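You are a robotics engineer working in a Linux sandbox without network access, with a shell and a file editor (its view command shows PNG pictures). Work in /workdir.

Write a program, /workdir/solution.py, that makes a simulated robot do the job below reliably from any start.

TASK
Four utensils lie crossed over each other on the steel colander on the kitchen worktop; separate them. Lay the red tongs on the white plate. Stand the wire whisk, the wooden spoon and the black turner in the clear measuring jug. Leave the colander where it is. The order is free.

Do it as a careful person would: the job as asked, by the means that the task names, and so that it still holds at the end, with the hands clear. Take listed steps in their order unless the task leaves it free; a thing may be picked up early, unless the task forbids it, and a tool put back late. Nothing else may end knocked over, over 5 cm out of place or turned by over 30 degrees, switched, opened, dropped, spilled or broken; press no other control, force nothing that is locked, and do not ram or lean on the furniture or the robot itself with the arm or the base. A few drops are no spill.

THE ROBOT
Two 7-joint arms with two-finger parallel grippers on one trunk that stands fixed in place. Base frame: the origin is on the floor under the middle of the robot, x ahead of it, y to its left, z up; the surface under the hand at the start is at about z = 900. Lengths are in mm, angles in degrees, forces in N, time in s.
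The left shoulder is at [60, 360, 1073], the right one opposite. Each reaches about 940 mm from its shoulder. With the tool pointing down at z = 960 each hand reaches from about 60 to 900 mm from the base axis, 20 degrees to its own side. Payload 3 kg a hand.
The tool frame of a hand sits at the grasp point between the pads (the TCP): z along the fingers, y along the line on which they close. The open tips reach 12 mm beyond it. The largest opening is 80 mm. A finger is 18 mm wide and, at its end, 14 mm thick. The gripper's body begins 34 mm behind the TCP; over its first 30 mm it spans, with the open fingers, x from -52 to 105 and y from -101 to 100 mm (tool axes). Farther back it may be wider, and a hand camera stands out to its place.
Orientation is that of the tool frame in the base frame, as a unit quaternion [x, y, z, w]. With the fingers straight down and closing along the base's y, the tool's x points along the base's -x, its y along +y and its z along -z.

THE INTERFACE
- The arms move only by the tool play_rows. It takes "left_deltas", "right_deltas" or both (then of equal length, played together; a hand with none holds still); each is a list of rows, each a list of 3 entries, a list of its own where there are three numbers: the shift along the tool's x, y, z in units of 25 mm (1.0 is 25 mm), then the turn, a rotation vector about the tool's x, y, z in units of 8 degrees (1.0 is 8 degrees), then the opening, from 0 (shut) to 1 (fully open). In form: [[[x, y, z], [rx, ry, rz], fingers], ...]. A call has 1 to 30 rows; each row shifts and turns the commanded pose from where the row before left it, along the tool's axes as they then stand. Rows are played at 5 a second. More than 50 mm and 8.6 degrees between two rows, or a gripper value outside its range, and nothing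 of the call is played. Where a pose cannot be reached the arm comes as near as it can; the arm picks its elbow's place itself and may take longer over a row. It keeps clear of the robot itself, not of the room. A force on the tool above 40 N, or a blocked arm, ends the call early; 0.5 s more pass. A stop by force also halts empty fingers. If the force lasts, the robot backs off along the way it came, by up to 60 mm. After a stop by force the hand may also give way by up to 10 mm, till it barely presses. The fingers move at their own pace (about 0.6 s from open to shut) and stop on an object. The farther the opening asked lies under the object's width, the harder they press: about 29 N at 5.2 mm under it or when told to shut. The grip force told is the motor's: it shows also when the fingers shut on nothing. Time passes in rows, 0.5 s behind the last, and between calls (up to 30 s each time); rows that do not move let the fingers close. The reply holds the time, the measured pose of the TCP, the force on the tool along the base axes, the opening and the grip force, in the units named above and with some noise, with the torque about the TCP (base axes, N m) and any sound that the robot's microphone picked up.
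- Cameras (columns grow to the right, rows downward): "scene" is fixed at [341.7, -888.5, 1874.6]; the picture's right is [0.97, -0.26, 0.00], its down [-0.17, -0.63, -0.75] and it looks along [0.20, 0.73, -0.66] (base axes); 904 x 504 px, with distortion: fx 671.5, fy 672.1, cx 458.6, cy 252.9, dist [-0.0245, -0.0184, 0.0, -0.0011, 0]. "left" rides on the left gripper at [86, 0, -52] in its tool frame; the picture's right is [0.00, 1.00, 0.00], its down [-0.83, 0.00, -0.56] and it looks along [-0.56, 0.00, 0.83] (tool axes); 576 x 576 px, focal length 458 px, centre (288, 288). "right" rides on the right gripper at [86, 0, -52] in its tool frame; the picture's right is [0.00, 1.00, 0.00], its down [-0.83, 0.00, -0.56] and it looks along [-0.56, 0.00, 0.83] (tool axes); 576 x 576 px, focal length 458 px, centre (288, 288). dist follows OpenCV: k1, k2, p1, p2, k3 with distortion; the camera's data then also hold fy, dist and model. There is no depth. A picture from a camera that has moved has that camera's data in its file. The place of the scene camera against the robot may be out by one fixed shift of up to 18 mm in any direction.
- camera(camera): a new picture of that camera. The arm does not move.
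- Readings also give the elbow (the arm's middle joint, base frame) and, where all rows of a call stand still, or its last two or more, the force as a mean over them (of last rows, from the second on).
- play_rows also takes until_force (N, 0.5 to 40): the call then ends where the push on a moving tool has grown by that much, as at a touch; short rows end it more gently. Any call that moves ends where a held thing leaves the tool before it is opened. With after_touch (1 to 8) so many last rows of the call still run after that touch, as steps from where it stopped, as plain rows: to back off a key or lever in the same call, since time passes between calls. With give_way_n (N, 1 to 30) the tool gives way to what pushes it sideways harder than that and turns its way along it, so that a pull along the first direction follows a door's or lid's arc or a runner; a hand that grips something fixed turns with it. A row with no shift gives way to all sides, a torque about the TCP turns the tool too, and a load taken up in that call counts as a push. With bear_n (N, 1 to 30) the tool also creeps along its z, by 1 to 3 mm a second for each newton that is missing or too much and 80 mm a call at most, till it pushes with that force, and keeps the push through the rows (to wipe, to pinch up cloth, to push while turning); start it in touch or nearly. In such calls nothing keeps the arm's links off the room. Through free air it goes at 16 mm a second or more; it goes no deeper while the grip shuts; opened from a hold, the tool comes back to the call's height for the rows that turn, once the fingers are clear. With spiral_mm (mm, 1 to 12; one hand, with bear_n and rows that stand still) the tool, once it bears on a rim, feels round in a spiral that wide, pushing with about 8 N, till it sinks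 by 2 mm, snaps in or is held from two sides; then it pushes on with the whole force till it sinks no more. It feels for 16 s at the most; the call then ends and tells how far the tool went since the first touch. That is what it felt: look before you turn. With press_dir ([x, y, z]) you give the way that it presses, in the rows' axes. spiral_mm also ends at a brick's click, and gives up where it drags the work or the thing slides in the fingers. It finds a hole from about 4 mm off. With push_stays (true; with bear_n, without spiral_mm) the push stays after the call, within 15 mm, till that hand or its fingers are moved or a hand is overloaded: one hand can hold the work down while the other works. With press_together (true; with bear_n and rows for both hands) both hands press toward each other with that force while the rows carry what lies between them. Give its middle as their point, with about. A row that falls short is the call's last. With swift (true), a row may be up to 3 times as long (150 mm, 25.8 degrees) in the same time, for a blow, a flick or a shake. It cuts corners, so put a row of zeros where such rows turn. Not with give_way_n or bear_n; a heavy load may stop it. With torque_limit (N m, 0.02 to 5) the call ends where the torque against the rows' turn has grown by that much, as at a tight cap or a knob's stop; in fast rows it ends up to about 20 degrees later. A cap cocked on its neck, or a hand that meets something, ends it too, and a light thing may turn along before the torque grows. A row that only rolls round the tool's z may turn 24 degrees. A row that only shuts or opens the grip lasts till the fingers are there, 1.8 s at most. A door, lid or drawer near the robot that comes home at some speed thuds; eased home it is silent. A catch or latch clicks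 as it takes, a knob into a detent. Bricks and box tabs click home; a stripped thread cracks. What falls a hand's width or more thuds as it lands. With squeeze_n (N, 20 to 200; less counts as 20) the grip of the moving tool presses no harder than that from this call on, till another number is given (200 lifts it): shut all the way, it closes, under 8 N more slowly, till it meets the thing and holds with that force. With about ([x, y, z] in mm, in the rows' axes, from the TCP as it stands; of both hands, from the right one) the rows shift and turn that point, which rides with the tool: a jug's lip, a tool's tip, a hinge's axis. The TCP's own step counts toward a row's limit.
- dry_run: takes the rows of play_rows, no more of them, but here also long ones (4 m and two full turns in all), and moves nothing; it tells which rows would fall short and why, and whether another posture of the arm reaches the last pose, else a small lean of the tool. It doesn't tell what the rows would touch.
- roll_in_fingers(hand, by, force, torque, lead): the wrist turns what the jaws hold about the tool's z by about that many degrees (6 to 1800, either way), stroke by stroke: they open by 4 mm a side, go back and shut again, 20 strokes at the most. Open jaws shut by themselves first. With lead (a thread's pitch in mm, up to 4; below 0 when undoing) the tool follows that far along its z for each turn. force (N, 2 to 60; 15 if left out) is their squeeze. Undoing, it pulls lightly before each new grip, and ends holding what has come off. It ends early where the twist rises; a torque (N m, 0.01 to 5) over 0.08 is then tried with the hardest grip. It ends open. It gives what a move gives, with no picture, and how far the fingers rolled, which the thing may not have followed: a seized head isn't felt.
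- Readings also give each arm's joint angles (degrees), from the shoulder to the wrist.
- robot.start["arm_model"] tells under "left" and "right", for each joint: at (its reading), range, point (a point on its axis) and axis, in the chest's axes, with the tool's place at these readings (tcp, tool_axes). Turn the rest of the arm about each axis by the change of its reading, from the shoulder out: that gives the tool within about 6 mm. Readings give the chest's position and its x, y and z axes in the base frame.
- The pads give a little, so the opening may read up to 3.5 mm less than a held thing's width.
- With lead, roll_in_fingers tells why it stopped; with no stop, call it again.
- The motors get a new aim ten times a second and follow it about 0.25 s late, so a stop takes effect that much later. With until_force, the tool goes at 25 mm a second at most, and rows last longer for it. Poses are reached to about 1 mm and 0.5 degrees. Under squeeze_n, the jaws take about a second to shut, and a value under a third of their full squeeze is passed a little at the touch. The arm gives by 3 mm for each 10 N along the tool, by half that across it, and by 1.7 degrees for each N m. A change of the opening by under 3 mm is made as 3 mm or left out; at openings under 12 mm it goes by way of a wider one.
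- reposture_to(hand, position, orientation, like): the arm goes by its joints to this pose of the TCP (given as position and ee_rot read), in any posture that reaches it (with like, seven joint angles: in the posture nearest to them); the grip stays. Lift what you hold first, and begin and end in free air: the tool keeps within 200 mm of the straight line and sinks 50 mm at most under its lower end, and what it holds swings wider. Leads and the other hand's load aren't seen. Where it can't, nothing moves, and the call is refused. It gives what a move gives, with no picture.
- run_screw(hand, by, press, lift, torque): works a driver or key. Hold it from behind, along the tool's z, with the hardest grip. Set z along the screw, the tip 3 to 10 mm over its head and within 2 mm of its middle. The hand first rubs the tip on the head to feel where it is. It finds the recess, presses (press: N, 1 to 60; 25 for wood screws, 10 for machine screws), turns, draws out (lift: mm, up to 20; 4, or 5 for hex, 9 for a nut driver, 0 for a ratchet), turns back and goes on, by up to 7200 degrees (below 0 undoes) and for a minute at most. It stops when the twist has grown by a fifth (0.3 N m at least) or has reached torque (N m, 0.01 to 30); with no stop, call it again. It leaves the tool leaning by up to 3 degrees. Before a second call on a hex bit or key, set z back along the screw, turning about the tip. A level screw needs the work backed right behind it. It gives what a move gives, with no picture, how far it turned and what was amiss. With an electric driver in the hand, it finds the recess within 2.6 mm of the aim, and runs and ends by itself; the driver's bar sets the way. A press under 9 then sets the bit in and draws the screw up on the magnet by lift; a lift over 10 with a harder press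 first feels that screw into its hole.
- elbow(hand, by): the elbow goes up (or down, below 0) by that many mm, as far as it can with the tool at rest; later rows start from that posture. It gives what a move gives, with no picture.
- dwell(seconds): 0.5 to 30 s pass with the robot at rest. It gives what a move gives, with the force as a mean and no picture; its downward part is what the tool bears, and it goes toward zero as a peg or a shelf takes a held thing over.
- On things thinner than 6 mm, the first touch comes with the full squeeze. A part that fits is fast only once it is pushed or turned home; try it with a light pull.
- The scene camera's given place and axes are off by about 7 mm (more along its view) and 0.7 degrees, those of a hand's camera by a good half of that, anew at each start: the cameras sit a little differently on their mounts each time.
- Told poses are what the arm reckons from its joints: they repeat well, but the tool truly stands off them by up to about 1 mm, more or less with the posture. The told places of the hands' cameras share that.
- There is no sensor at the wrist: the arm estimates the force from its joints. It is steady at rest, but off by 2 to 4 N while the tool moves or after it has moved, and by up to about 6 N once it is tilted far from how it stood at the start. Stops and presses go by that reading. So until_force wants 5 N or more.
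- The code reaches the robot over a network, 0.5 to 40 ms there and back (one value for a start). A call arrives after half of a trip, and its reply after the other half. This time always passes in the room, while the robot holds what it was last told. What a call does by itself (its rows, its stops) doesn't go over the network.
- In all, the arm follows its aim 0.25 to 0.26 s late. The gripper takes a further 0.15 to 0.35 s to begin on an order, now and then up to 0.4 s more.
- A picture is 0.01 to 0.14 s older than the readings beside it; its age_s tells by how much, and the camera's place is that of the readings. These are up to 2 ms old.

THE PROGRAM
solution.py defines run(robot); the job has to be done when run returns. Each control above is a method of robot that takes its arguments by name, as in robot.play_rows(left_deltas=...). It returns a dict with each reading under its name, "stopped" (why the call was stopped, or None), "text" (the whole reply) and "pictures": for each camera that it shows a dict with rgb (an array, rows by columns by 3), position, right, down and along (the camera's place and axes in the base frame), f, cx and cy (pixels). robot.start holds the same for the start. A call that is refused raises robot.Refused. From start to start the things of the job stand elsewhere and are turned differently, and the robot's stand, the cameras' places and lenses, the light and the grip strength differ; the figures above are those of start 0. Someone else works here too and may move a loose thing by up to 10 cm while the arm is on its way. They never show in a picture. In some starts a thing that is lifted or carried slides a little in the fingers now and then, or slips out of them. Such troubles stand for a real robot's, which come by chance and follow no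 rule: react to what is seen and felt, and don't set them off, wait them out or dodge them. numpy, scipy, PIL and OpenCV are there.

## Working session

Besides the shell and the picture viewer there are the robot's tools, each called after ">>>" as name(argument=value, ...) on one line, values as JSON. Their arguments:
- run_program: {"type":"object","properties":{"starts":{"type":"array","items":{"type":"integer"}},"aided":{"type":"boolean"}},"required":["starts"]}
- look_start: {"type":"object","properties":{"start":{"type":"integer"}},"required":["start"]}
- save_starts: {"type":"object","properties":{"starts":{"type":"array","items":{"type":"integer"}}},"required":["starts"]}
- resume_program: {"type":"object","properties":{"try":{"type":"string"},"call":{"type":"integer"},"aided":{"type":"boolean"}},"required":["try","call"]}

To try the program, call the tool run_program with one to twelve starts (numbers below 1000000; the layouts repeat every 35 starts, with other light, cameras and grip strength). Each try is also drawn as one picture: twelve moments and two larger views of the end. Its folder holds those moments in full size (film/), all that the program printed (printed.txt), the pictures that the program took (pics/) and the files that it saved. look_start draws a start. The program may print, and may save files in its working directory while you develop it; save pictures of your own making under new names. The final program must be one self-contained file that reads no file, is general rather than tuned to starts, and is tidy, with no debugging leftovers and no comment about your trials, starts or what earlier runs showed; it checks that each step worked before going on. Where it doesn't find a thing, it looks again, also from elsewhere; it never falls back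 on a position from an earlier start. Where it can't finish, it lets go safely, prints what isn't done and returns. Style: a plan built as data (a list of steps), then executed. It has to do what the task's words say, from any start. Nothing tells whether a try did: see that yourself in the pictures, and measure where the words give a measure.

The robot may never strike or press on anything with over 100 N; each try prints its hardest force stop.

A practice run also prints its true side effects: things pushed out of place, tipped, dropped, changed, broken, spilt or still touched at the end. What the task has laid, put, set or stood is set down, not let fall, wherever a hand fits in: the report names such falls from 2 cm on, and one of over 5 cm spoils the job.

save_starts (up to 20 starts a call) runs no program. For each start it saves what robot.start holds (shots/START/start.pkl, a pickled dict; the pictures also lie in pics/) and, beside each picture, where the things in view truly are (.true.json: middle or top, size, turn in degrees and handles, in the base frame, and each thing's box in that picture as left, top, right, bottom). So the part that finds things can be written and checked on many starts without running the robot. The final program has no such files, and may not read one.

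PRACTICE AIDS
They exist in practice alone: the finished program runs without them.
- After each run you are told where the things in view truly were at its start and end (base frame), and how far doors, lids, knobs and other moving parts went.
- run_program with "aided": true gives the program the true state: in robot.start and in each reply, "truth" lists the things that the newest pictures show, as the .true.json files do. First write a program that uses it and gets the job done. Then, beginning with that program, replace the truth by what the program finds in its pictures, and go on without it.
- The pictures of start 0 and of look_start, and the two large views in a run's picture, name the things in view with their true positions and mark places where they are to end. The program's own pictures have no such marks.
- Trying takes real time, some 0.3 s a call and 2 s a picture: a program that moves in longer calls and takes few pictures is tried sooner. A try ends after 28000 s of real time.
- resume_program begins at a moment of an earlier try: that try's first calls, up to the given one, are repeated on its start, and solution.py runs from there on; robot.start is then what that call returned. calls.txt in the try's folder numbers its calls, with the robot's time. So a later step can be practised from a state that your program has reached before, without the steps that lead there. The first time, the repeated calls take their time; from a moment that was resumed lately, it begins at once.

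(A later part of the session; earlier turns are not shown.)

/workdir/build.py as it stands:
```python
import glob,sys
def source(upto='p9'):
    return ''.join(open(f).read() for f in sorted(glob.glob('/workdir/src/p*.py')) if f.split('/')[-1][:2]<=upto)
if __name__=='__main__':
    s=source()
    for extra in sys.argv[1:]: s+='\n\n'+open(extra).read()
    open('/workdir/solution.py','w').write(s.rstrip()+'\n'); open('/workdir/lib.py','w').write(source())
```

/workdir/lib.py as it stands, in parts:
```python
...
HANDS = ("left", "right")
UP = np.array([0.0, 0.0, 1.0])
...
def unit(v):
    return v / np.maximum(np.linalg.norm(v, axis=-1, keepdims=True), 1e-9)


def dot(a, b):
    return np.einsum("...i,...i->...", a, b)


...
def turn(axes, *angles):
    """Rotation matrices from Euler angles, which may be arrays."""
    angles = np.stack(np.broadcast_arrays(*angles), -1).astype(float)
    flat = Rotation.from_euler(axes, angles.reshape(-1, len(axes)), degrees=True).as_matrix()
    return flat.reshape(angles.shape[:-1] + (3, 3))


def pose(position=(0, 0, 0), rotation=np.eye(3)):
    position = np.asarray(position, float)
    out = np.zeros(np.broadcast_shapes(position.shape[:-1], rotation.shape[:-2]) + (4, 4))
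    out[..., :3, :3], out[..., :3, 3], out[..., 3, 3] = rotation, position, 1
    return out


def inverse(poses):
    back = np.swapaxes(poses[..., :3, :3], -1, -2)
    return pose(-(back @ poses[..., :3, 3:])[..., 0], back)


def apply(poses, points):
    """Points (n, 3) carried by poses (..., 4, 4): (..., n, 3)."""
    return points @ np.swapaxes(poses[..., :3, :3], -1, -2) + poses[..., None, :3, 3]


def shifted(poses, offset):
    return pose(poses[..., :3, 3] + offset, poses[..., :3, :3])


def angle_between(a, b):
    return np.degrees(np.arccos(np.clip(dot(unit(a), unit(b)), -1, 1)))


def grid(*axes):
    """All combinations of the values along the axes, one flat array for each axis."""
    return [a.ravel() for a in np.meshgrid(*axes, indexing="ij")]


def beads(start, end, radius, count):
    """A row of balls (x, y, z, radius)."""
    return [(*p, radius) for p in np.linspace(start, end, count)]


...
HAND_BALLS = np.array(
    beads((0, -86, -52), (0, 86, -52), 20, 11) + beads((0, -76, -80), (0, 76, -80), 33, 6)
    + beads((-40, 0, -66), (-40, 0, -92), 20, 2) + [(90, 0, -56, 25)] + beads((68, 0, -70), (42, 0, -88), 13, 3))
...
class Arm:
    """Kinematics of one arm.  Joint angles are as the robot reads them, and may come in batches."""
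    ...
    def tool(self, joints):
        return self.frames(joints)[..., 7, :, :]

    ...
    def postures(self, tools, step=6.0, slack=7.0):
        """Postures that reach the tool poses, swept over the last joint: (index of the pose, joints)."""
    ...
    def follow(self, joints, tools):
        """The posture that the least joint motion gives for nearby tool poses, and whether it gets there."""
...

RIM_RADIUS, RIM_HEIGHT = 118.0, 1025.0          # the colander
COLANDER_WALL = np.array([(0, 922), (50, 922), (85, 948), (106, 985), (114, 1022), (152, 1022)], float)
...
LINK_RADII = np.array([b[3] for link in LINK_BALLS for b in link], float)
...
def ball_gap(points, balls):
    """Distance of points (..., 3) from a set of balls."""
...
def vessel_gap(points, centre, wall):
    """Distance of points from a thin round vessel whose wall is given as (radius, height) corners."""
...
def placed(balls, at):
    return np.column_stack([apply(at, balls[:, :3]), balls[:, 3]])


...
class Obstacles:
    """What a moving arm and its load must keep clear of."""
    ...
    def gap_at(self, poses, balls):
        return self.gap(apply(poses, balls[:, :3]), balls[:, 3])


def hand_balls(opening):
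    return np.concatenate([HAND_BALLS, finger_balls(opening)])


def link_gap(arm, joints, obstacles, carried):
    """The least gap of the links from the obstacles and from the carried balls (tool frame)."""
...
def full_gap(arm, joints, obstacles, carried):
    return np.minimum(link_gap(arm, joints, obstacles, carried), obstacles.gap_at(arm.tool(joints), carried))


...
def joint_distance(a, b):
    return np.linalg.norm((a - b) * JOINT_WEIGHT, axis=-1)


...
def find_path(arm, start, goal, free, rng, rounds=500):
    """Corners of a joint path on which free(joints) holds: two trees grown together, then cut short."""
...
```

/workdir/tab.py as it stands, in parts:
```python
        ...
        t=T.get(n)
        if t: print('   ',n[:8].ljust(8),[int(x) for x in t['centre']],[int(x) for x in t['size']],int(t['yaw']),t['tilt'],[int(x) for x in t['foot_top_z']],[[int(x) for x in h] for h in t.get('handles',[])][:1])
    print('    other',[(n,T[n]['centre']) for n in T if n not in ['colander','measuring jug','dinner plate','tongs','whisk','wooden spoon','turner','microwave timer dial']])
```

View /workdir/v/a.png

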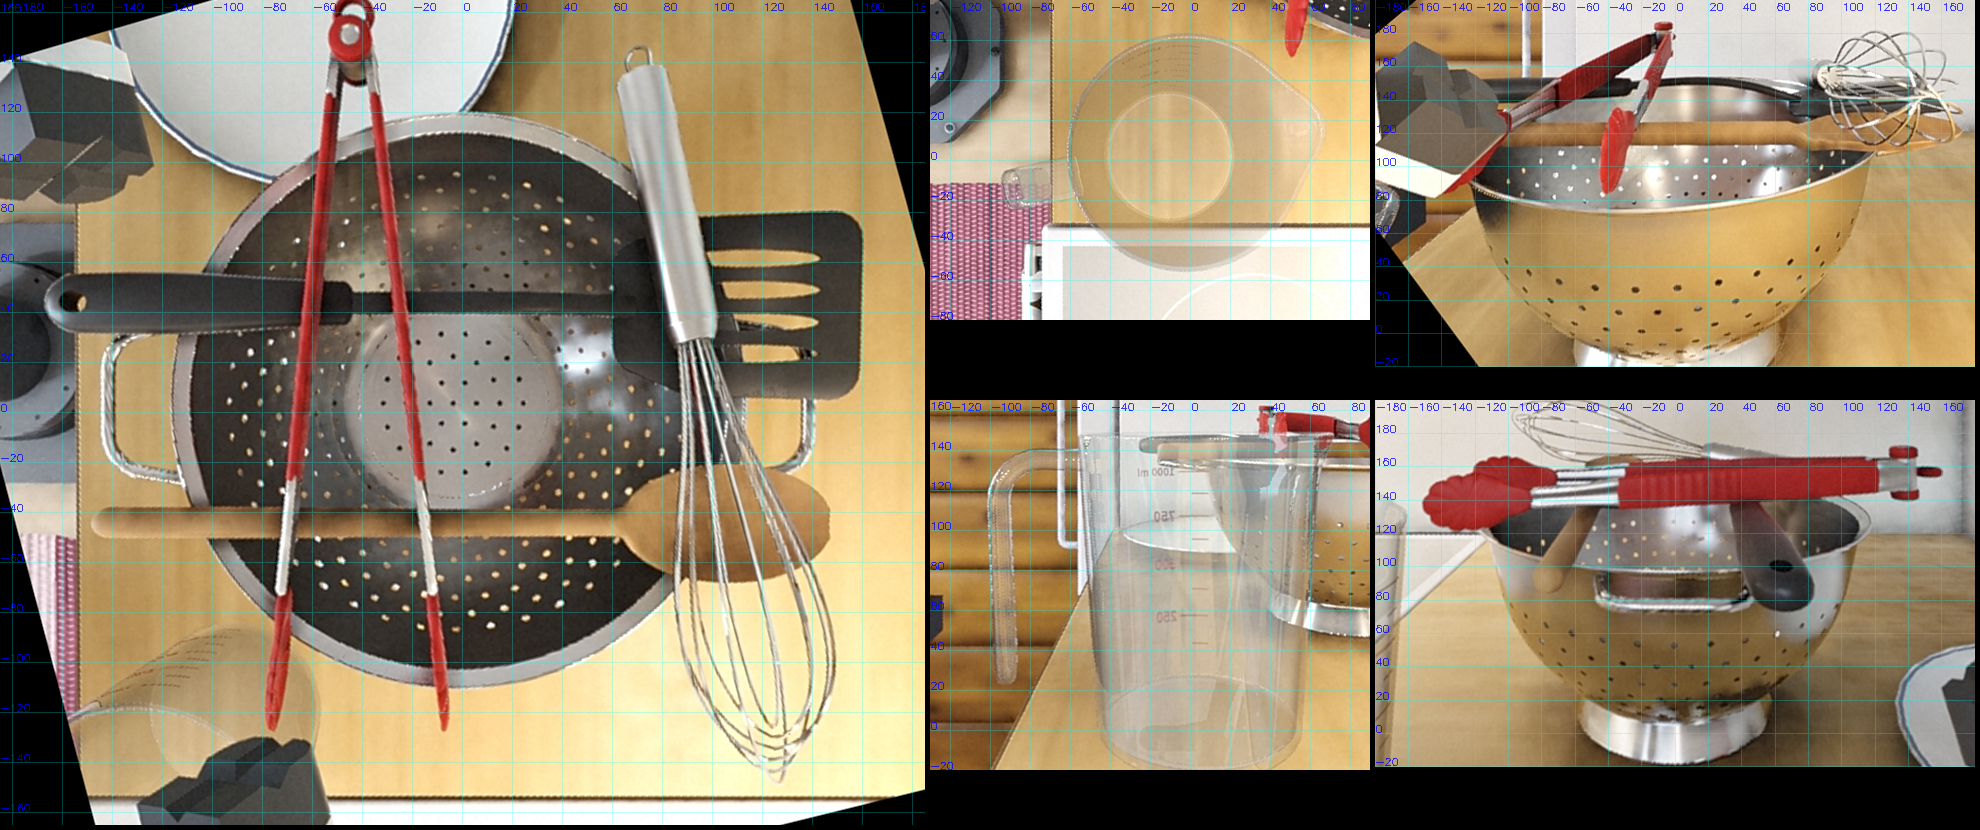

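```bash
cd /workdir; python3 - <<'E'
s=open('src/p2_things.py').read()
s=s[:s.index('RIM_RADIUS, RIM_HEIGHT')]
s+='''RIM_RADIUS, RIM_HEIGHT = 118.0, 1025.0          # the colander; its ears lie along its own x
COLANDER_WALL = np.array([(0, 922), (48, 922), (82, 946), (103, 980), (111, 1022), (RIM_RADIUS - 2, 1023)], float)
COLANDER_EARS = np.array([b for s in (-1, 1) for b in beads((145 * s, -26, 1021), (145 * s, 26, 1021), 5, 7)
                          + beads((120 * s, -30, 1021), (140 * s, -30, 1021), 5, 3)
                          + beads((120 * s, 30, 1021), (140 * s, 30, 1021), 5, 3)])
JUG_FOOT, JUG_MOUTH, JUG_FLOOR, JUG_RIM = 49.5, 59.5, 905.0, 1045.0       # its handle lies along its own x
JUG_WALL = np.array([(0, JUG_FLOOR - 2), (JUG_FOOT - 1, JUG_FLOOR - 2), (JUG_MOUTH - 1, JUG_RIM - 2)])
JUG_HANDLE = np.array(beads((68, 0, 1032), (94, 0, 1028), 11, 3) + beads((96, 0, 1010), (96, 0, 935), 11, 5)
                      + [(-64, 0, 1038, 8)])
PLATE_RADIUS, PLATE_RIM = 112.0, 924.0
PLATE_WALL = np.array([(0, 906), (70, 906), (PLATE_RADIUS - 2, PLATE_RIM - 2)])


@dataclass
class Utensil:
    """In a utensil's frame x runs from the handle's end to the head, and z is up when it lies flat."""
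    length: float
    balance: float          # where its weight acts
    balls: np.ndarray
    grips: list             # (x, z, width, how far the hand may roll round it, reluctance)


def tongs_balls(spread):
    arms = [b for s in (-1, 1) for z in (-5, 5) for b in beads((40, 6 * s, z), (226, s * (4 + 0.77 * spread), z), 6, 14)]
    heads = [b for s in (-1, 1) for z in (-7, 7)
             for b in beads((238, s * (4 + 0.82 * spread), z), (278, s * (4 + spread), z), 8, 4)]
    return np.array([(8, 0, 0, 9), (25, 0, -7, 10), (25, 0, 7, 10)] + arms + heads)


UTENSILS = {
    "tongs": Utensil(287, 130, tongs_balls(28), [(x, 0, 10 + 0.21 * x, 15, 0) for x in range(70, 171, 12)]),
    "whisk": Utensil(
        293, 100,
        np.array([(4, 0, 0, 5)] + beads((17, 0, 0), (112, 0, 0), 10.5, 9)
                 + [(x, 0, 0, r) for x, r in ((126, 9), (140, 11), (155, 14), (172, 18), (190, 22), (212, 26), (235, 29),
                                              (252, 29), (272, 21))]),
        [(x, 0, 20, 60, 0) for x in range(28, 109, 16)] + [(x, 0, w, 60, 0) for x, w in ((180, 39), (195, 45), (215, 53), (240, 58))]),
    "spoon": Utensil(
        299, 165,
        np.array(beads((6, 0, 0), (214, 0, 0), 6.5, 22)
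                 + [(x, y * w, 2, 8) for x, w in ((228, 8), (243, 14), (258, 16), (274, 14), (289, 5)) for y in (-1, 0, 1)]),
        [(x, 0, 12, 60, 0) for x in range(30, 205, 12)]),
    "turner": Utensil(
        327, 140,
        np.array([b for y in (-4, 4) for b in beads((9, y, 0), (117, y, 2), 7.5, 10)]
                 + beads((128, 0, 4), (190, 0, 6), 5, 8) + beads((199, 0, 5), (226, 0, -2), 5, 4)
                 + [(x, y * w, -5, 6) for x, w in ((238, 20), (252, 32), (270, 32), (288, 32), (305, 32), (321, 30))
                    for y in (-1, -0.5, 0, 0.5, 1)]),
        [(x, 1, 21, 45, 0) for x in range(30, 115, 14)] + [(x, 5, 9.5, 45, 0) for x in range(140, 213, 12)]),
}


@dataclass
class Layout:
    """Where things are known to be."""
    kitchen: np.ndarray = None
    colander: np.ndarray = None
    jug: np.ndarray = None
    plate: np.ndarray = None
    utensils: dict = field(default_factory=dict)

'''
open('src/p2_things.py','w').write(s)
E
cat > src/p4_plan.py <<'E'

# ---------------------------------------------------------------------------------- choosing grasps and places

APPROACH = 55.0             # straight run of the hand along its fingers, to and from a utensil
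FINGER_PLAY = 24.0          # how much wider than the utensil the fingers open
LINK_MARGIN = 8.0
DOWNWARD = np.diag([-1.0, 1.0, -1.0])


@dataclass
class Grasp:
    in_hand: np.ndarray     # the utensil's pose in the tool frame
    width: float
    cost: float = 0.0

    @property
    def opening(self):
        return min(self.width + FINGER_PLAY, 80.0)


@dataclass
class Visit:
    """A straight way in, a grasp or release at tool, and a straight way out."""
    hand: str
    grasp: Grasp
    entry: np.ndarray       # joints at which the way in begins
    tool: np.ndarray
    leave: np.ndarray       # tool pose at which the way out ends
    exit: np.ndarray        # joints there
    cost: float


def surroundings(layout, without=None, extra=()):
    vessels = [(layout.colander[:2, 3], COLANDER_WALL), (layout.jug[:2, 3], JUG_WALL), (layout.plate[:2, 3], PLATE_WALL)]
    clusters = [placed(COLANDER_EARS, layout.colander), placed(JUG_HANDLE, layout.jug), *extra]
    clusters += [placed(UTENSILS[name].balls, at) for name, at in layout.utensils.items() if name != without]
    return Obstacles(layout.kitchen, vessels, clusters)


def held_balls(name, grasp):
    return placed(tongs_balls(8) if name == "tongs" else UTENSILS[name].balls, grasp.in_hand)


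def backed(tools, distance):
    return shifted(tools, -distance * tools[..., :3, 2])


def shortfall(gap, enough):
    """0 for a gap that is enough, rising to 1 for none."""
    return np.clip(1 - gap / enough, 0, None) ** 2


def grasps_of(name):
    """Every way to close the fingers across the utensil without the hand's body meeting it."""
    utensil, found = UTENSILS[name], []
    for x, z, width, most_roll, reluctance in utensil.grips:
        pitch, roll, flip, shallow = grid(np.arange(-60, 61, 15), np.arange(-most_roll, most_roll + 1, 15), (0, 180), (0, 4))
        rotation = turn("XY", roll, pitch) @ DOWNWARD @ turn("z", flip)
        in_hand = inverse(pose([x, 0, z] - shallow[:, None] * rotation[:, :, 2], rotation))
        body = (ball_gap(apply(in_hand, utensil.balls[:, :3]), HAND_BALLS) - utensil.balls[:, 3]).min(1)
        cost = (reluctance + ((x - utensil.balance) / 90) ** 2 + (pitch / 60) ** 2 + 0.15 * shallow / 4
                + (roll / most_roll) ** 2 * (1 if most_roll > 45 else 3) + shortfall(body, 10))
        found += [Grasp(in_hand[i], width, cost[i]) for i in np.flatnonzero(body > 1)]
    return found


def thin_out(index, cost, most):
    """Of the entries that share an index, the few cheapest."""
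    order = np.lexsort((cost, index))
    rank = np.arange(len(order)) - np.searchsorted(index[order], index[order])
    return order[rank < most]


def work_postures(arm, tools, entries, leaves, obstacles, carried):
    """Postures in which the arm can run entry - tool - leave: (index, entry joints, exit joints, cost)."""
    index, joints = arm.postures(tools, step=5.0)
    gap = link_gap(arm, joints, obstacles, carried) if len(index) else np.zeros(0)
    good = gap > LINK_MARGIN
    index, joints, gap = index[good], joints[good], gap[good]
    slack, ends, good = arm.slack(joints), [], np.ones(len(index), bool)
    for targets in (entries, leaves) if len(index) else ():
        q = joints
        for share in (0.5, 1.0):
            last = q
            q, there = arm.follow(q, shifted(tools[index], share * (targets[index, :3, 3] - tools[index, :3, 3])))
            gap, slack = np.minimum(gap, link_gap(arm, q, obstacles, carried)), np.minimum(slack, arm.slack(q))
            good &= there & (np.abs(q - last).max(1) < 25) & (q[:, 3] > 32)
        ends.append(q)
    good &= (gap > LINK_MARGIN) & (slack > 5)
    if not good.any():
        return index[:0], joints[:0], joints[:0], gap[:0]
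    cost = 2 * shortfall(gap, 40) + 1.5 * shortfall(slack, 30) + 1.5 * shortfall(joints[:, 3] - 27, 30)
    cost += 0.7 * shortfall(np.abs(joints[:, 5]), 20) + shortfall(100 - np.abs(joints[:, 0]), 40)
    return index[good], ends[0][good], ends[1][good], cost[good]


def pick_options(arm, name, at, obstacles, grasps):
    """Visits that take the utensil lying at the given pose, cheapest first."""
    tools = at @ inverse(np.array([g.in_hand for g in grasps]))
    openings = np.array([g.opening for g in grasps])
    gap = np.zeros(len(grasps))
    for opening in np.unique(openings):
        some = openings == opening
        gap[some] = np.min([obstacles.gap_at(backed(tools[some], d), hand_balls(opening)) - d / 5
                            for d in (0, 15, APPROACH)], 0)
    chosen = np.flatnonzero((gap > 0.5) & (tools[:, 2, 2] < -0.1))
    if not len(chosen):
        return []
    tools, cost = tools[chosen], np.array([grasps[i].cost for i in chosen]) + 1.5 * shortfall(gap[chosen], 8)
    rise = np.clip(RIM_HEIGHT + 62 - at[2, 3], 55, 90)
    leaves = shifted(tools, rise * UP)
    index, entry, out, strain = work_postures(arm, tools, backed(tools, APPROACH), leaves, obstacles, HAND_BALLS)
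    visits = [Visit(arm.hand, grasps[chosen[index[i]]], entry[i], tools[index[i]], leaves[index[i]], out[i],
                    cost[index[i]] + strain[i]) for i in thin_out(index, strain, 1)]
    return sorted(visits, key=lambda v: v.cost)


def leaning_poses(name, head_down):
    """Poses in a jug at the origin: the foot on the floor by the wall, the shaft just short of the rim opposite."""
    utensil = UTENSILS[name]
    spin, lane, lean, foot = grid(np.arange(0, 360, 30), (-28, -15, 0, 15, 28), np.arange(10, 37, 2), np.arange(-42, 1, 3))
    rotation = turn("YX", lean + (90 if head_down else -90), spin)
    end = rotation[:, :, 0] * utensil.length * head_down
    poses = pose(np.stack([foot, lane, 0 * foot], -1) - end, rotation)
    points, radii = apply(poses, utensil.balls[:, :3]), utensil.balls[:, 3]
    drop = (JUG_FLOOR + 3 - (points[..., 2] - radii).min(1))[:, None] * UP
    gap = (vessel_gap(points + drop[:, None], (0, 0), JUG_WALL[1:]) - radii).min(1)
    inside = np.hypot(foot + np.tan(np.radians(lean)) * (JUG_RIM - JUG_FLOOR), lane) < JUG_MOUTH
    good = np.flatnonzero((gap > 3) & inside & (np.hypot(foot, lane) < JUG_FOOT))
    best = good[thin_out((spin * 1000 + lane)[good], -(lean + gap / 10)[good], 1)]
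    return shifted(poses, drop)[best], (lane[best] / 40) ** 2


def jug_places(name, jug, head_down):
    poses, cost = leaning_poses(name, head_down)
    ways = pose(jug[:3, 3], turn("z", np.arange(0, 360, 15)))
    return (ways[:, None] @ poses).reshape(-1, 4, 4), np.tile(cost, len(ways))


def plate_places(plate):
    """The tongs lying across the plate, their middle over its middle."""
    way, along, across = grid(np.arange(0, 360, 10), (-15, 0, 15), (-15, 0, 15))
    middle = pose(plate[:3, 3] + (PLATE_RIM + 16) * UP, turn("z", way))
    return middle @ pose(np.stack([along - UTENSILS["tongs"].length / 2, across, 0 * way], -1)), (along ** 2 + across ** 2) / 500


@dataclass
class Places:
    """Poses at which a utensil may be let go, with their costs; it is lowered onto them by rise."""
    poses: np.ndarray
    cost: np.ndarray
    rise: float


def clear_places(name, poses, cost, rise, obstacles):
    """Keep the places onto which the utensil can be lowered without meeting the obstacles."""
    balls = UTENSILS[name].balls
    gap = np.min([obstacles.gap_at(shifted(poses, h * UP), balls) for h in np.linspace(0, rise, 9)], 0)
    return Places(poses[gap > 1], (cost + 3 * shortfall(gap, 16))[gap > 1], rise)


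def place_options(arm, name, grasp, places, obstacles, start, most=40):
    """Visits that set the held utensil down, cheapest first, counting the way from the joints start."""
    tools = places.poses @ inverse(grasp.in_hand)
    outward = unit((tools[:, :3, 3] - arm.shoulder) * [1, 1, 0])
    chosen = np.flatnonzero((tools[:, 2, 2] < 0.2) & (dot(tools[:, :3, 2], outward) > -0.6))
    balls = hand_balls(grasp.opening)
    gap = obstacles.gap_at(tools[chosen], balls)
    chosen, gap = chosen[gap > 3], gap[gap > 3]
    for moved in (backed(tools[chosen], APPROACH / 2), backed(tools[chosen], APPROACH),
                  *(shifted(tools[chosen], places.rise * share * UP) for share in (0.2, 0.4, 0.7, 1))):
        gap = np.minimum(gap, obstacles.gap_at(moved, balls) - 4)
    chosen, gap = chosen[gap > 3], gap[gap > 3]
    cost = places.cost[chosen] + 2.5 * shortfall(gap, 22)
    swing = Rotation.from_matrix(arm.tool(start)[:3, :3].T @ tools[chosen, :3, :3]).magnitude() if len(chosen) else 0
    order = np.argsort(cost + 0.4 * swing)
    load = np.concatenate([HAND_BALLS, held_balls(name, grasp)])
    for first in range(0, len(order), most):
        batch = order[first:first + most]
        some = tools[chosen[batch]]
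        leaves = backed(some, APPROACH)
        index, entry, out, strain = work_postures(arm, some, shifted(some, places.rise * UP), leaves, obstacles, load)
        if len(index):
            total = cost[batch][index] + strain + joint_distance(entry, start) / 70
            visits = [Visit(arm.hand, grasp, entry[i], some[index[i]], leaves[index[i]], out[i], total[i])
                      for i in thin_out(index, total, 1)]
            return sorted(visits, key=lambda v: v.cost)
    return []

E
python3 build.py
cat > dev/truth.py <<'E'
import json,pickle,numpy as np
NAMES={'tongs':'tongs','whisk':'whisk','wooden spoon':'spoon','turner':'turner'}
def things(s):
    T={}
    for c in ('scene','left','right'):
        for t in json.load(open(f'/workdir/shots/{s%35}/pics/000_{c}.true.json'))['things']: T[t['name']]=t
    return T
OFF={1:(150,-100),13:(150,-100),28:(100,-100),31:(100,-100),32:(100,-50)}
def true_kitchen(s,pose,turn):
    T=things(s);s%=35
    if s==18: 
        R=turn('z',45);return pose(np.array([591,642,0])+R@[1030-722,382-136,0],R)
    if s in OFF: return pose((1030+OFF[s][0],382+OFF[s][1],0))
    for n,r in {'microwave door':(722,136),'hood light switch':(725,-280),'microwave power dial':(694,-89),'microwave timer dial':(694,-89)}.items():
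        if n in T: return pose((1030+T[n]['centre'][0]-r[0],382+T[n]['centre'][1]-r[1],0))
def true_utensil(t,pose,turn):
    n=NAMES[t['name']];c=np.array(t['centre']);h=np.array(t['handles'][0])
    if n=='tongs':
        R=turn('ZY',t['yaw'],1.5);return pose(h-R[:,0]*129,R)
    x=c-h+[0,0,{'whisk':0,'spoon':-1,'turner':1}[n]];x/=np.linalg.norm(x);y=np.cross([0,0,1],x);y/=np.linalg.norm(y);R=np.column_stack([x,y,np.cross(x,y)])
    return pose(h-x*{'whisk':65,'spoon':90,'turner':58}[n],R)
def fill(L,T,pose,turn):
    if 'colander' in T: L.colander=pose(T['colander']['centre'][:2]+[0],turn('z',T['colander']['yaw']))
    if 'measuring jug' in T:
        R=turn('z',T['measuring jug']['yaw']);L.jug=pose(np.array(T['measuring jug']['centre'][:2]+[0])-15*R[:,0],R)
    if 'dinner plate' in T: L.plate=pose(T['dinner plate']['centre'][:2]+[0])
    for k,n in NAMES.items():
        if k in T: L.utensils[n]=true_utensil(T[k],pose,turn)
    return L
E
cat > t3.py <<'E'
import sys,time;sys.path.insert(0,'dev')
from lib import *
from truth import *
def desc(v):
    g=inverse(v.grasp.in_hand);z=g[:3,2]
    return f"{v.hand[0]} s{g[0,3]:.0f} p{np.degrees(np.arcsin(z[0])):.0f} r{np.degrees(np.arctan2(z[1],-z[2])):.0f} c{v.cost:.1f}"
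if __name__=='__main__':
  G={n:grasps_of(n) for n in UTENSILS}
  for s in map(int,sys.argv[1:]):
    st=pickle.load(open(f'shots/{s}/start.pkl','rb'));L=fill(Layout(true_kitchen(s,pose,turn)),things(s),pose,turn);arms={h:Arm(h,st) for h in HANDS}
    t0=time.time();out=[]
    for n in ('tongs','whisk','turner','spoon'):
        O=surroundings(L,n)
        V=sorted([v for h in HANDS for v in pick_options(arms[h],n,L.utensils[n],O,G[n])],key=lambda v:v.cost)
        for mode in ((None,) if n=='tongs' else (False,True)):
            bare=Obstacles(L.kitchen,[v for v in O.vessels if v[1] is not (PLATE_WALL if n=='tongs' else JUG_WALL)],O.clusters)
            P=clear_places(n,*plate_places(L.plate),150,bare) if n=='tongs' else clear_places(n,*jug_places(n,L.jug,mode),160,bare)
            W=[v for v in V if mode is None or (inverse(v.grasp.in_hand)[0,3] if not mode else UTENSILS[n].length-inverse(v.grasp.in_hand)[0,3])>175]
            best=None
            for v in W[:6]+W[6:60:6]:
                p=place_options(arms[v.hand],n,v.grasp,P,O,v.exit)
                if p and (best is None or v.cost+p[0].cost<best[0]): best=(v.cost+p[0].cost,v,p[0])
            out.append(f"{n[:2]}{'' if mode is None else 'v' if mode else '^'}:"+(f"{desc(best[1])}+{best[2].cost:.1f}" if best else f"NONE({len(W)}/{len(V)})"))
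        del L.utensils[n]
    print(s,' | '.join(out),f'{time.time()-t0:.0f}s',flush=True)
E
export OMP_NUM_THREADS=1 OPENBLAS_NUM_THREADS=1; (python3 t3.py $(seq 0 2 34) > o1.txt 2>&1 & python3 t3.py $(seq 1 2 33) > o2.txt 2>&1; wait); sort -n o1.txt o2.txt
```

```text
0 to:r s79 p45 r0 c1.3+2.8 | wh^:l s240 p0 r-30 c2.9+1.3 | whv:r s59 p15 r-15 c0.6+1.6 | tu^:l s200 p-30 r0 c0.7+1.4 | tuv:r s115 p-15 r-30 c1.8+2.1 | sp^:l s198 p-30 r0 c0.4+1.5 | spv:r s68 p-30 r-30 c2.0+5.1 21s
1 to:r s154 p-15 r0 c0.5+0.7 | wh^:r s215 p0 r30 c2.9+1.5 | whv:l s26 p30 r45 c2.8+1.8 | tu^:r s188 p15 r15 c0.7+4.3 | tuv:r s114 p0 r0 c0.1+1.6 | sp^:r s198 p15 r0 c0.7+3.8 | spv:r s102 p0 r0 c0.5+1.5 19s
2 to:r s157 p-45 r0 c1.3+0.6 | wh^:r s241 p-15 r-30 c3.1+1.3 | whv:NONE(0/43) | tu^:NONE(0/0) | tuv:NONE(0/0) | sp^:r s198 p-15 r15 c0.4+2.0 | spv:r s114 p0 r30 c0.8+2.1 12s
3 to:r s166 p-30 r0 c1.2+1.6 | wh^:NONE(0/0) | whv:NONE(0/0) | tu^:NONE(6/316) | tuv:l s100 p30 r0 c0.5+1.3 | sp^:r s197 p15 r30 c0.9+4.0 | spv:r s102 p30 r0 c0.7+1.8 12s
4 to:NONE(0/0) | wh^:l s240 p0 r-30 c2.9+1.3 | whv:r s44 p15 r-30 c0.7+1.5 | tu^:r s200 p-30 r0 c0.7+1.6 | tuv:NONE(2/87) | sp^:r s198 p-30 r0 c0.4+1.7 | spv:NONE(0/39) 17s
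5 to:r s154 p-30 r0 c0.4+0.5 | wh^:r s216 p-15 r30 c2.6+1.4 | whv:NONE(1/59) | tu^:r s190 p-30 r15 c1.4+1.8 | tuv:NONE(3/14) | sp^:r s186 p0 r15 c0.1+2.2 | spv:r s102 p0 r15 c0.7+1.4 17s
6 to:NONE(0/0) | wh^:r s240 p0 r-30 c2.9+1.5 | whv:r s43 p15 r-30 c0.9+1.4 | tu^:r s200 p-30 r0 c0.7+1.5 | tuv:NONE(9/116) | sp^:r s198 p-30 r0 c0.4+1.6 | spv:NONE(2/66) 20s
7 to:r s167 p-15 r0 c0.5+0.6 | wh^:r s215 p0 r30 c2.8+1.5 | whv:l s76 p15 r30 c0.7+1.4 | tu^:r s200 p15 r0 c0.8+3.2 | tuv:l s114 p0 r0 c0.1+1.3 | sp^:r s198 p15 r-15 c0.4+4.3 | spv:r s102 p0 r0 c0.5+1.4 20s
8 to:l s68 p30 r0 c1.7+2.1 | wh^:r s215 p0 r30 c2.9+1.5 | whv:l s26 p30 r45 c2.8+1.5 | tu^:r s188 p15 r15 c0.7+4.1 | tuv:r s114 p15 r0 c0.1+1.4 | sp^:r s185 p15 r15 c0.4+4.4 | spv:r s114 p0 r15 c0.4+2.2 15s
9 to:r s154 p-30 r0 c0.3+1.5 | wh^:r s180 p0 r30 c2.0+2.2 | whv:l s28 p15 r45 c2.0+2.2 | tu^:r s200 p15 r0 c0.8+2.9 | tuv:r s114 p0 r0 c0.1+1.5 | sp^:r s198 p15 r0 c0.6+3.9 | spv:r s114 p15 r15 c0.4+1.9 16s
10 to:r s154 p-30 r0 c0.3+1.5 | wh^:r s215 p0 r30 c2.5+1.5 | whv:l s26 p30 r45 c2.8+1.5 | tu^:r s188 p15 r15 c0.7+4.1 | tuv:r s114 p15 r0 c0.1+1.4 | sp^:r s197 p15 r30 c0.7+4.0 | spv:r s102 p0 r0 c0.6+1.4 16s
11 to:r s94 p15 r0 c0.4+0.7 | wh^:r s241 p-15 r45 c3.7+2.0 | whv:l s28 p15 r15 c1.6+1.6 | tu^:l s200 p15 r0 c0.7+3.1 | tuv:l s114 p0 r0 c0.1+1.4 | sp^:r s197 p15 r-30 c0.6+3.7 | spv:l s102 p0 r0 c0.5+1.6 21s
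12 to:NONE(0/0) | wh^:l s240 p0 r-30 c2.9+1.4 | whv:r s44 p-15 r-30 c0.7+1.4 | tu^:r s200 p-30 r-15 c1.1+1.6 | tuv:NONE(13/158) | sp^:r s198 p-30 r0 c0.4+1.8 | spv:NONE(12/164) 22s
13 to:r s169 p-45 r0 c1.4+1.8 | wh^:r s215 p0 r30 c2.5+1.5 | whv:l s26 p30 r45 c2.8+1.5 | tu^:r s188 p15 r15 c0.7+4.1 | tuv:r s114 p15 r0 c0.1+1.4 | sp^:r s197 p15 r30 c0.7+4.0 | spv:r s102 p0 r0 c0.6+1.4 16s
14 to:r s154 p15 r0 c0.3+0.5 | wh^:r s215 p0 r30 c2.9+1.6 | whv:l s75 p15 r30 c0.8+1.4 | tu^:r s200 p15 r0 c0.7+3.2 | tuv:l s114 p0 r0 c0.1+1.4 | sp^:r s186 p0 r30 c0.5+2.4 | spv:r s102 p0 r0 c0.5+1.4 23s
15 to:r s167 p-15 r0 c0.5+0.6 | wh^:r s216 p-15 r30 c2.9+1.5 | whv:l s26 p30 r45 c2.4+1.7 | tu^:r s188 p15 r15 c0.7+3.9 | tuv:r s114 p0 r0 c0.1+1.5 | sp^:r s185 p15 r15 c0.4+4.3 | spv:r s102 p0 r0 c0.5+1.5 18s
16 to:r s167 p-15 r0 c0.5+0.6 | wh^:r s216 p-15 r30 c3.6+1.5 | whv:l s26 p30 r30 c2.5+1.6 | tu^:r s188 p15 r15 c0.7+4.3 | tuv:r s114 p0 r0 c0.1+1.5 | sp^:r s185 p15 r15 c0.4+4.4 | spv:r s102 p0 r0 c0.5+1.5 16s
17 to:r s154 p-15 r0 c0.5+0.7 | wh^:r s215 p0 r30 c2.9+1.7 | whv:l s75 p15 r30 c0.8+1.5 | tu^:r s200 p15 r0 c0.7+3.2 | tuv:l s114 p0 r0 c0.1+1.3 | sp^:r s197 p15 r0 c0.8+3.8 | spv:r s114 p0 r15 c0.4+2.1 20s
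18 to:l s166 p-30 r0 c0.6+0.8 | wh^:l s215 p0 r45 c3.0+1.7 | whv:l s60 p-30 r15 c1.6+4.9 | tu^:NONE(16/85) | tuv:l s114 p30 r0 c0.5+1.6 | sp^:l s198 p-15 r15 c0.3+2.1 | spv:l s114 p30 r15 c0.6+2.1 16s
19 to:NONE(155/155) | wh^:r s215 p0 r30 c2.9+1.5 | whv:l s26 p30 r45 c2.8+1.3 | tu^:r s211 p15 r15 c1.6+2.2 | tuv:r s114 p15 r0 c0.1+1.4 | sp^:r s185 p15 r15 c0.4+4.2 | spv:r s102 p0 r-30 c0.7+1.5 18s
20 to:r s154 p30 r0 c0.4+0.9 | wh^:r s239 p15 r30 c3.7+1.8 | whv:r s75 p15 r30 c1.5+1.7 | tu^:r s212 p15 r0 c1.3+2.8 | tuv:r s114 p0 r0 c0.1+1.5 | sp^:r s197 p15 r-30 c0.6+3.7 | spv:r s112 p30 r0 c0.7+1.7 19s
21 to:r s154 p-45 r0 c1.2+0.8 | wh^:r s240 p0 r-45 c3.2+1.7 | whv:NONE(0/36) | tu^:NONE(7/38) | tuv:l s140 p30 r0 c0.8+1.8 | sp^:r s186 p0 r30 c0.4+2.2 | spv:l s114 p0 r30 c0.7+2.2 15s
22 to:l s157 p-45 r0 c1.3+1.2 | wh^:r s240 p0 r-45 c3.2+1.6 | whv:NONE(0/32) | tu^:NONE(0/0) | tuv:NONE(0/0) | sp^:r s186 p0 r30 c0.5+2.1 | spv:l s114 p0 r30 c0.8+2.2 11s
23 to:r s166 p-15 r0 c0.5+0.7 | wh^:r s215 p0 r30 c2.5+1.6 | whv:l s75 p15 r30 c0.9+1.7 | tu^:l s200 p15 r0 c0.8+3.1 | tuv:l s114 p0 r0 c0.1+1.5 | sp^:r s198 p15 r-15 c0.4+4.4 | spv:l s102 p0 r-15 c0.6+1.2 20s
24 to:r s154 p-30 r0 c0.3+0.4 | wh^:r s216 p-15 r15 c2.6+1.4 | whv:r s30 p-30 r-30 c1.3+2.2 | tu^:r s190 p-30 r15 c1.3+1.8 | tuv:r s114 p-15 r15 c2.4+1.8 | sp^:r s198 p0 r15 c0.2+1.4 | spv:r s114 p0 r15 c0.5+2.1 22s
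25 to:NONE(0/0) | wh^:l s241 p-15 r-45 c3.4+1.4 | whv:r s44 p-15 r-30 c0.7+1.6 | tu^:r s188 p-30 r0 c0.9+2.0 | tuv:NONE(5/108) | sp^:r s198 p-30 r0 c0.6+2.0 | spv:NONE(0/32) 19s
26 to:r s154 p15 r0 c0.3+0.5 | wh^:r s215 p0 r30 c2.9+1.7 | whv:l s75 p15 r30 c0.8+1.7 | tu^:r s212 p15 r0 c1.3+2.0 | tuv:r s114 p0 r0 c0.1+1.5 | sp^:r s198 p0 r30 c1.5+2.2 | spv:r s114 p0 r15 c0.4+2.1 22s
27 to:r s68 p30 r0 c0.8+0.9 | wh^:NONE(0/334) | whv:l s44 p15 r-30 c0.7+1.4 | tu^:l s200 p-30 r-15 c1.1+1.6 | tuv:r s114 p30 r-15 c0.9+2.0 | sp^:NONE(0/0) | spv:NONE(0/0) 15s
28 to:r s154 p-30 r0 c1.1+0.9 | wh^:r s215 p0 r45 c3.0+1.7 | whv:NONE(0/4) | tu^:NONE(20/207) | tuv:r s114 p30 r0 c0.3+1.4 | sp^:NONE(18/242) | spv:r s102 p30 r0 c0.7+1.6 13s
29 to:r s96 p-30 r15 c4.2+0.9 | wh^:NONE(0/0) | whv:NONE(0/0) | tu^:NONE(1/164) | tuv:r s114 p30 r0 c0.4+1.5 | sp^:NONE(0/230) | spv:r s102 p30 r-15 c0.8+1.7 10s
30 to:r s96 p-30 r15 c4.1+0.7 | wh^:NONE(0/0) | whv:NONE(0/0) | tu^:NONE(9/331) | tuv:r s114 p30 r0 c0.3+1.4 | sp^:NONE(12/198) | spv:r s88 p30 r0 c1.2+1.4 12s
31 to:r s154 p-15 r0 c0.5+0.7 | wh^:r s215 p0 r30 c2.9+1.7 | whv:l s75 p15 r30 c0.8+1.5 | tu^:r s200 p15 r0 c0.7+3.2 | tuv:r s114 p0 r0 c0.1+1.4 | sp^:r s197 p15 r0 c0.8+3.8 | spv:r s114 p0 r15 c0.4+2.1 21s
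32 to:r s166 p-15 r0 c0.5+0.7 | wh^:r s215 p0 r30 c2.5+1.6 | whv:l s75 p15 r30 c0.9+1.9 | tu^:l s199 p15 r-15 c1.1+3.6 | tuv:l s114 p0 r0 c0.1+1.4 | sp^:r s185 p15 r15 c0.4+4.4 | spv:r s102 p0 r-15 c0.6+1.4 19s
33 to:l s154 p30 r0 c1.5+2.1 | wh^:r s215 p0 r45 c2.9+1.6 | whv:l s75 p15 r30 c1.1+1.8 | tu^:NONE(46/401) | tuv:l s114 p30 r0 c0.4+1.5 | sp^:r s186 p0 r30 c0.7+2.4 | spv:l s102 p30 r0 c0.7+1.6 17s
34 to:r s94 p15 r0 c0.3+0.5 | wh^:NONE(0/450) | whv:l s44 p0 r-15 c0.6+1.2 | tu^:r s176 p0 r-15 c0.6+2.9 | tuv:r s140 p0 r-15 c0.5+1.3 | sp^:NONE(1/11) | spv:NONE(1/11) 15s
```

```bash
cd /workdir; cat > src/p5_rig.py <<'E'

# ---------------------------------------------------------------------------------- driving the robot

class Rig:
    """The robot: its latest readings, and moves that report what went wrong."""

    def __init__(self, robot):
        self.robot, self.now = robot, robot.start
        self.arms = {hand: Arm(hand, robot.start) for hand in HANDS}
        self.asked = {hand: 80.0 for hand in HANDS}         # the opening that each hand is told to keep
        self.mounts = {}
        for hand in HANDS:
            picture = robot.start["pictures"][hand]
            axes = np.column_stack([picture["right"], picture["down"], picture["along"]])
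            self.mounts[hand] = inverse(self.tool(hand)) @ pose(picture["position"], axes)

    def joints(self, hand):
        return np.array(self.now[hand + "_joint angles"], float)

    def tool(self, hand):
        return pose(self.now[hand + "_position"], Rotation.from_quat(self.now[hand + "_ee_rot"]).as_matrix())

    def width(self, hand):
        return self.now[hand + "_grip_width"]

    def body(self, hand, joints=None):
        """Balls round a whole arm, with some room to spare."""
        links, tool = self.arms[hand].balls(self.joints(hand) if joints is None else joints)
        return np.concatenate([np.column_stack([links, LINK_RADII]), placed(hand_balls(80), tool)]) + [0, 0, 0, 15]

    def play(self, hand, rows, **options):
        for first in range(0, len(rows), 30):
            self.now = self.robot.play_rows(**{hand + "_deltas": rows[first:first + 30]}, **options)
            if self.now["stopped"]:
                break
        return self.now["stopped"]

    def glide(self, hand, target, speed=70.0, **options):
        """Move the tool in a straight line; gives the reason if it was stopped on the way."""
        start = self.tool(hand)
        shift = target[:3, 3] - start[:3, 3]
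        twist = Rotation.from_matrix(start[:3, :3].T @ target[:3, :3]).as_rotvec()
        count = int(max(np.linalg.norm(shift) * 5 / speed, np.degrees(np.linalg.norm(twist)) / 5)) + 1
        rows = [[(Rotation.from_rotvec(-twist * i / count).apply(shift @ start[:3, :3]) / count / 25).tolist(),
                 (np.degrees(twist) / count / 8).tolist(), self.asked[hand] / 80] for i in range(count)]
        return self.play(hand, rows, **options)

    def fingers(self, hand, *openings):
        self.asked[hand] = openings[-1]
        self.play(hand, [[[0, 0, 0], [0, 0, 0], w / 80] for w in (*openings, openings[-1])])

    def swing(self, hand, corners):
        """Follow a joint path; gives the reason if it was stopped on the way."""
        for a, b in zip(corners, corners[1:]):
            for joints in np.linspace(a, b, int(joint_distance(a, b) / 35) + 2)[1:]:
                tool = self.arms[hand].tool(joints)
                try:
                    self.now = self.robot.reposture_to(
                        hand=hand, position=tool[:3, 3].tolist(), like=joints.tolist(),
                        orientation=Rotation.from_matrix(tool[:3, :3]).as_quat().tolist())
                except self.robot.Refused as refusal:
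                    return f"refused: {refusal}"
                if self.now["stopped"]:
                    return self.now["stopped"]
        return None

E
cat > dev/x3.py <<'E'
import sys,time
exec(open('/workdir/dev/truth.py').read())
np.set_printoptions(precision=1,suppress=True,linewidth=150)
def tl(r):
    t=r['truth'];return {x['name']:x for x in (t if isinstance(t,list) else t['things'])}
def desc(v):
    g=inverse(v.grasp.in_hand);z=g[:3,2]
    return f"{v.hand[0]} s{g[0,3]:.0f} p{np.degrees(np.arcsin(z[0])):.0f} r{np.degrees(np.arctan2(z[1],-z[2])):.0f} c{v.cost:.1f}"
MODES={14:dict(whisk=False,turner=False,spoon=False),17:dict(whisk=True,turner=True,spoon=True),26:dict(whisk=False,turner=True,spoon=True),23:dict(whisk=True,turner=False,spoon=False)}
def run(robot):
    rig=Rig(robot);rng=np.random.default_rng(0);T=tl(robot.start)
    s=[k for k in range(35) if all(np.abs(np.subtract(things(k)[n]['centre'],T[n]['centre'])).max()<4 for n in ('colander','measuring jug','dinner plate'))][0]
    L=fill(Layout(true_kitchen(s,pose,turn)),things(s),pose,turn);mode=MODES[s]
    other=lambda h:'left' if h=='right' else 'right'
    def show(tag,names=NAMES):
        t=tl(robot.camera(camera='scene'));fill(L,t,pose,turn)
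        for k in list(names)+['measuring jug']:
            if k in t and (k not in NAMES or NAMES[k] in done):
                x=t[k];d=np.subtract(x['centre'],x['handles'][0]);print('   ',tag,k,x['centre'],x['foot_top_z'],'lean',round(float(angle_between(d,UP))),'tilt',x['tilt'])
    def travel(h,goal,n=None,g=None):
        O=surroundings(L,n,[rig.body(other(h))]);C=hand_balls(max(rig.asked[h],30)) if n is None else np.r_[hand_balls(g.width),held_balls(n,g)]
        A=rig.arms[h];m=min(18,full_gap(A,np.array([rig.joints(h),goal]),O,C).min()-1.5)
        p=find_path(A,rig.joints(h),goal,lambda j:full_gap(A,j,O,C)>m,rng)
        print('  travel',h,round(float(m)),p and len(p))
        r=rig.swing(h,p)
        if r: print('  STOP',r)
    park={'left':np.array([-10,-50,0,130,0,100,-10.]),'right':np.array([-10,-50,0,130,0,100,-10.])}
    done=[]
    for h in HANDS: travel(h,park[h])
    for n in ('tongs','whisk','turner','spoon'):
        O=surroundings(L,n);G=grasps_of(n)
        V=sorted([v for h in HANDS for v in pick_options(rig.arms[h],n,L.utensils[n],O,G)],key=lambda v:v.cost)
        bare=Obstacles(L.kitchen,[v for v in O.vessels if v[1] is not (PLATE_WALL if n=='tongs' else JUG_WALL)],O.clusters)
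        P=clear_places(n,*plate_places(L.plate),150,bare) if n=='tongs' else clear_places(n,*jug_places(n,L.jug,mode[n]),160,bare)
        W=[v for v in V if n=='tongs' or (inverse(v.grasp.in_hand)[0,3] if not mode[n] else UTENSILS[n].length-inverse(v.grasp.in_hand)[0,3])>175]
        best=None
        for v in W[:6]+W[6:120:6]:
            p=place_options(rig.arms[v.hand],n,v.grasp,P,O,v.exit)
            if p and (best is None or v.cost+p[0].cost<best[0]): best=(v.cost+p[0].cost,v,p[0])
        if not best: print(n,'NONE',len(V),len(W),len(P.poses));continue
        _,v,p=best;h=v.hand;print(n,desc(v),p.cost)
        if np.abs(rig.joints(other(h))-park[other(h)]).max()>10: travel(other(h),park[other(h)])
        rig.fingers(h,v.grasp.opening);travel(h,v.entry);robot.camera(camera=h)
        print('  in',rig.glide(h,v.tool,50));rig.fingers(h,0);print('  width',rig.width(h),rig.now[h+'_finger_force'],rig.now[h+'_force']);robot.camera(camera=h)
        print('  lift',rig.glide(h,v.leave,50),rig.width(h));robot.camera(camera=h)
        travel(h,p.entry,n,v.grasp);done.append(n)
        t=tl(robot.camera(camera='scene'));k=[k for k in NAMES if NAMES[k]==n][0]
        if k in t:
            U=true_utensil(t[k],pose,turn);E=rig.tool(h)@v.grasp.in_hand;print('  inhand err',U[:3,3]-E[:3,3],angle_between(U[:3,0],E[:3,0]).round(1),rig.width(h))
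        print('  down',rig.glide(h,p.tool,60),rig.now[h+'_force']);show('held',[k])
        rig.fingers(h,v.grasp.opening);print('  out',rig.glide(h,p.leave,50));L.utensils[n]=p.tool@v.grasp.in_hand;keep=L.utensils[n];show('left')
        new=L.utensils[n];x=new[:3,0];y=unit(keep[:3,1]-x*(x@keep[:3,1]));new[:3,1]=y;new[:3,2]=np.cross(x,y)
    for h in HANDS: travel(h,park[h])
    robot.dwell(seconds=3);show('end')
E
python3 build.py dev/x3.py
```

```text
(no output)
```

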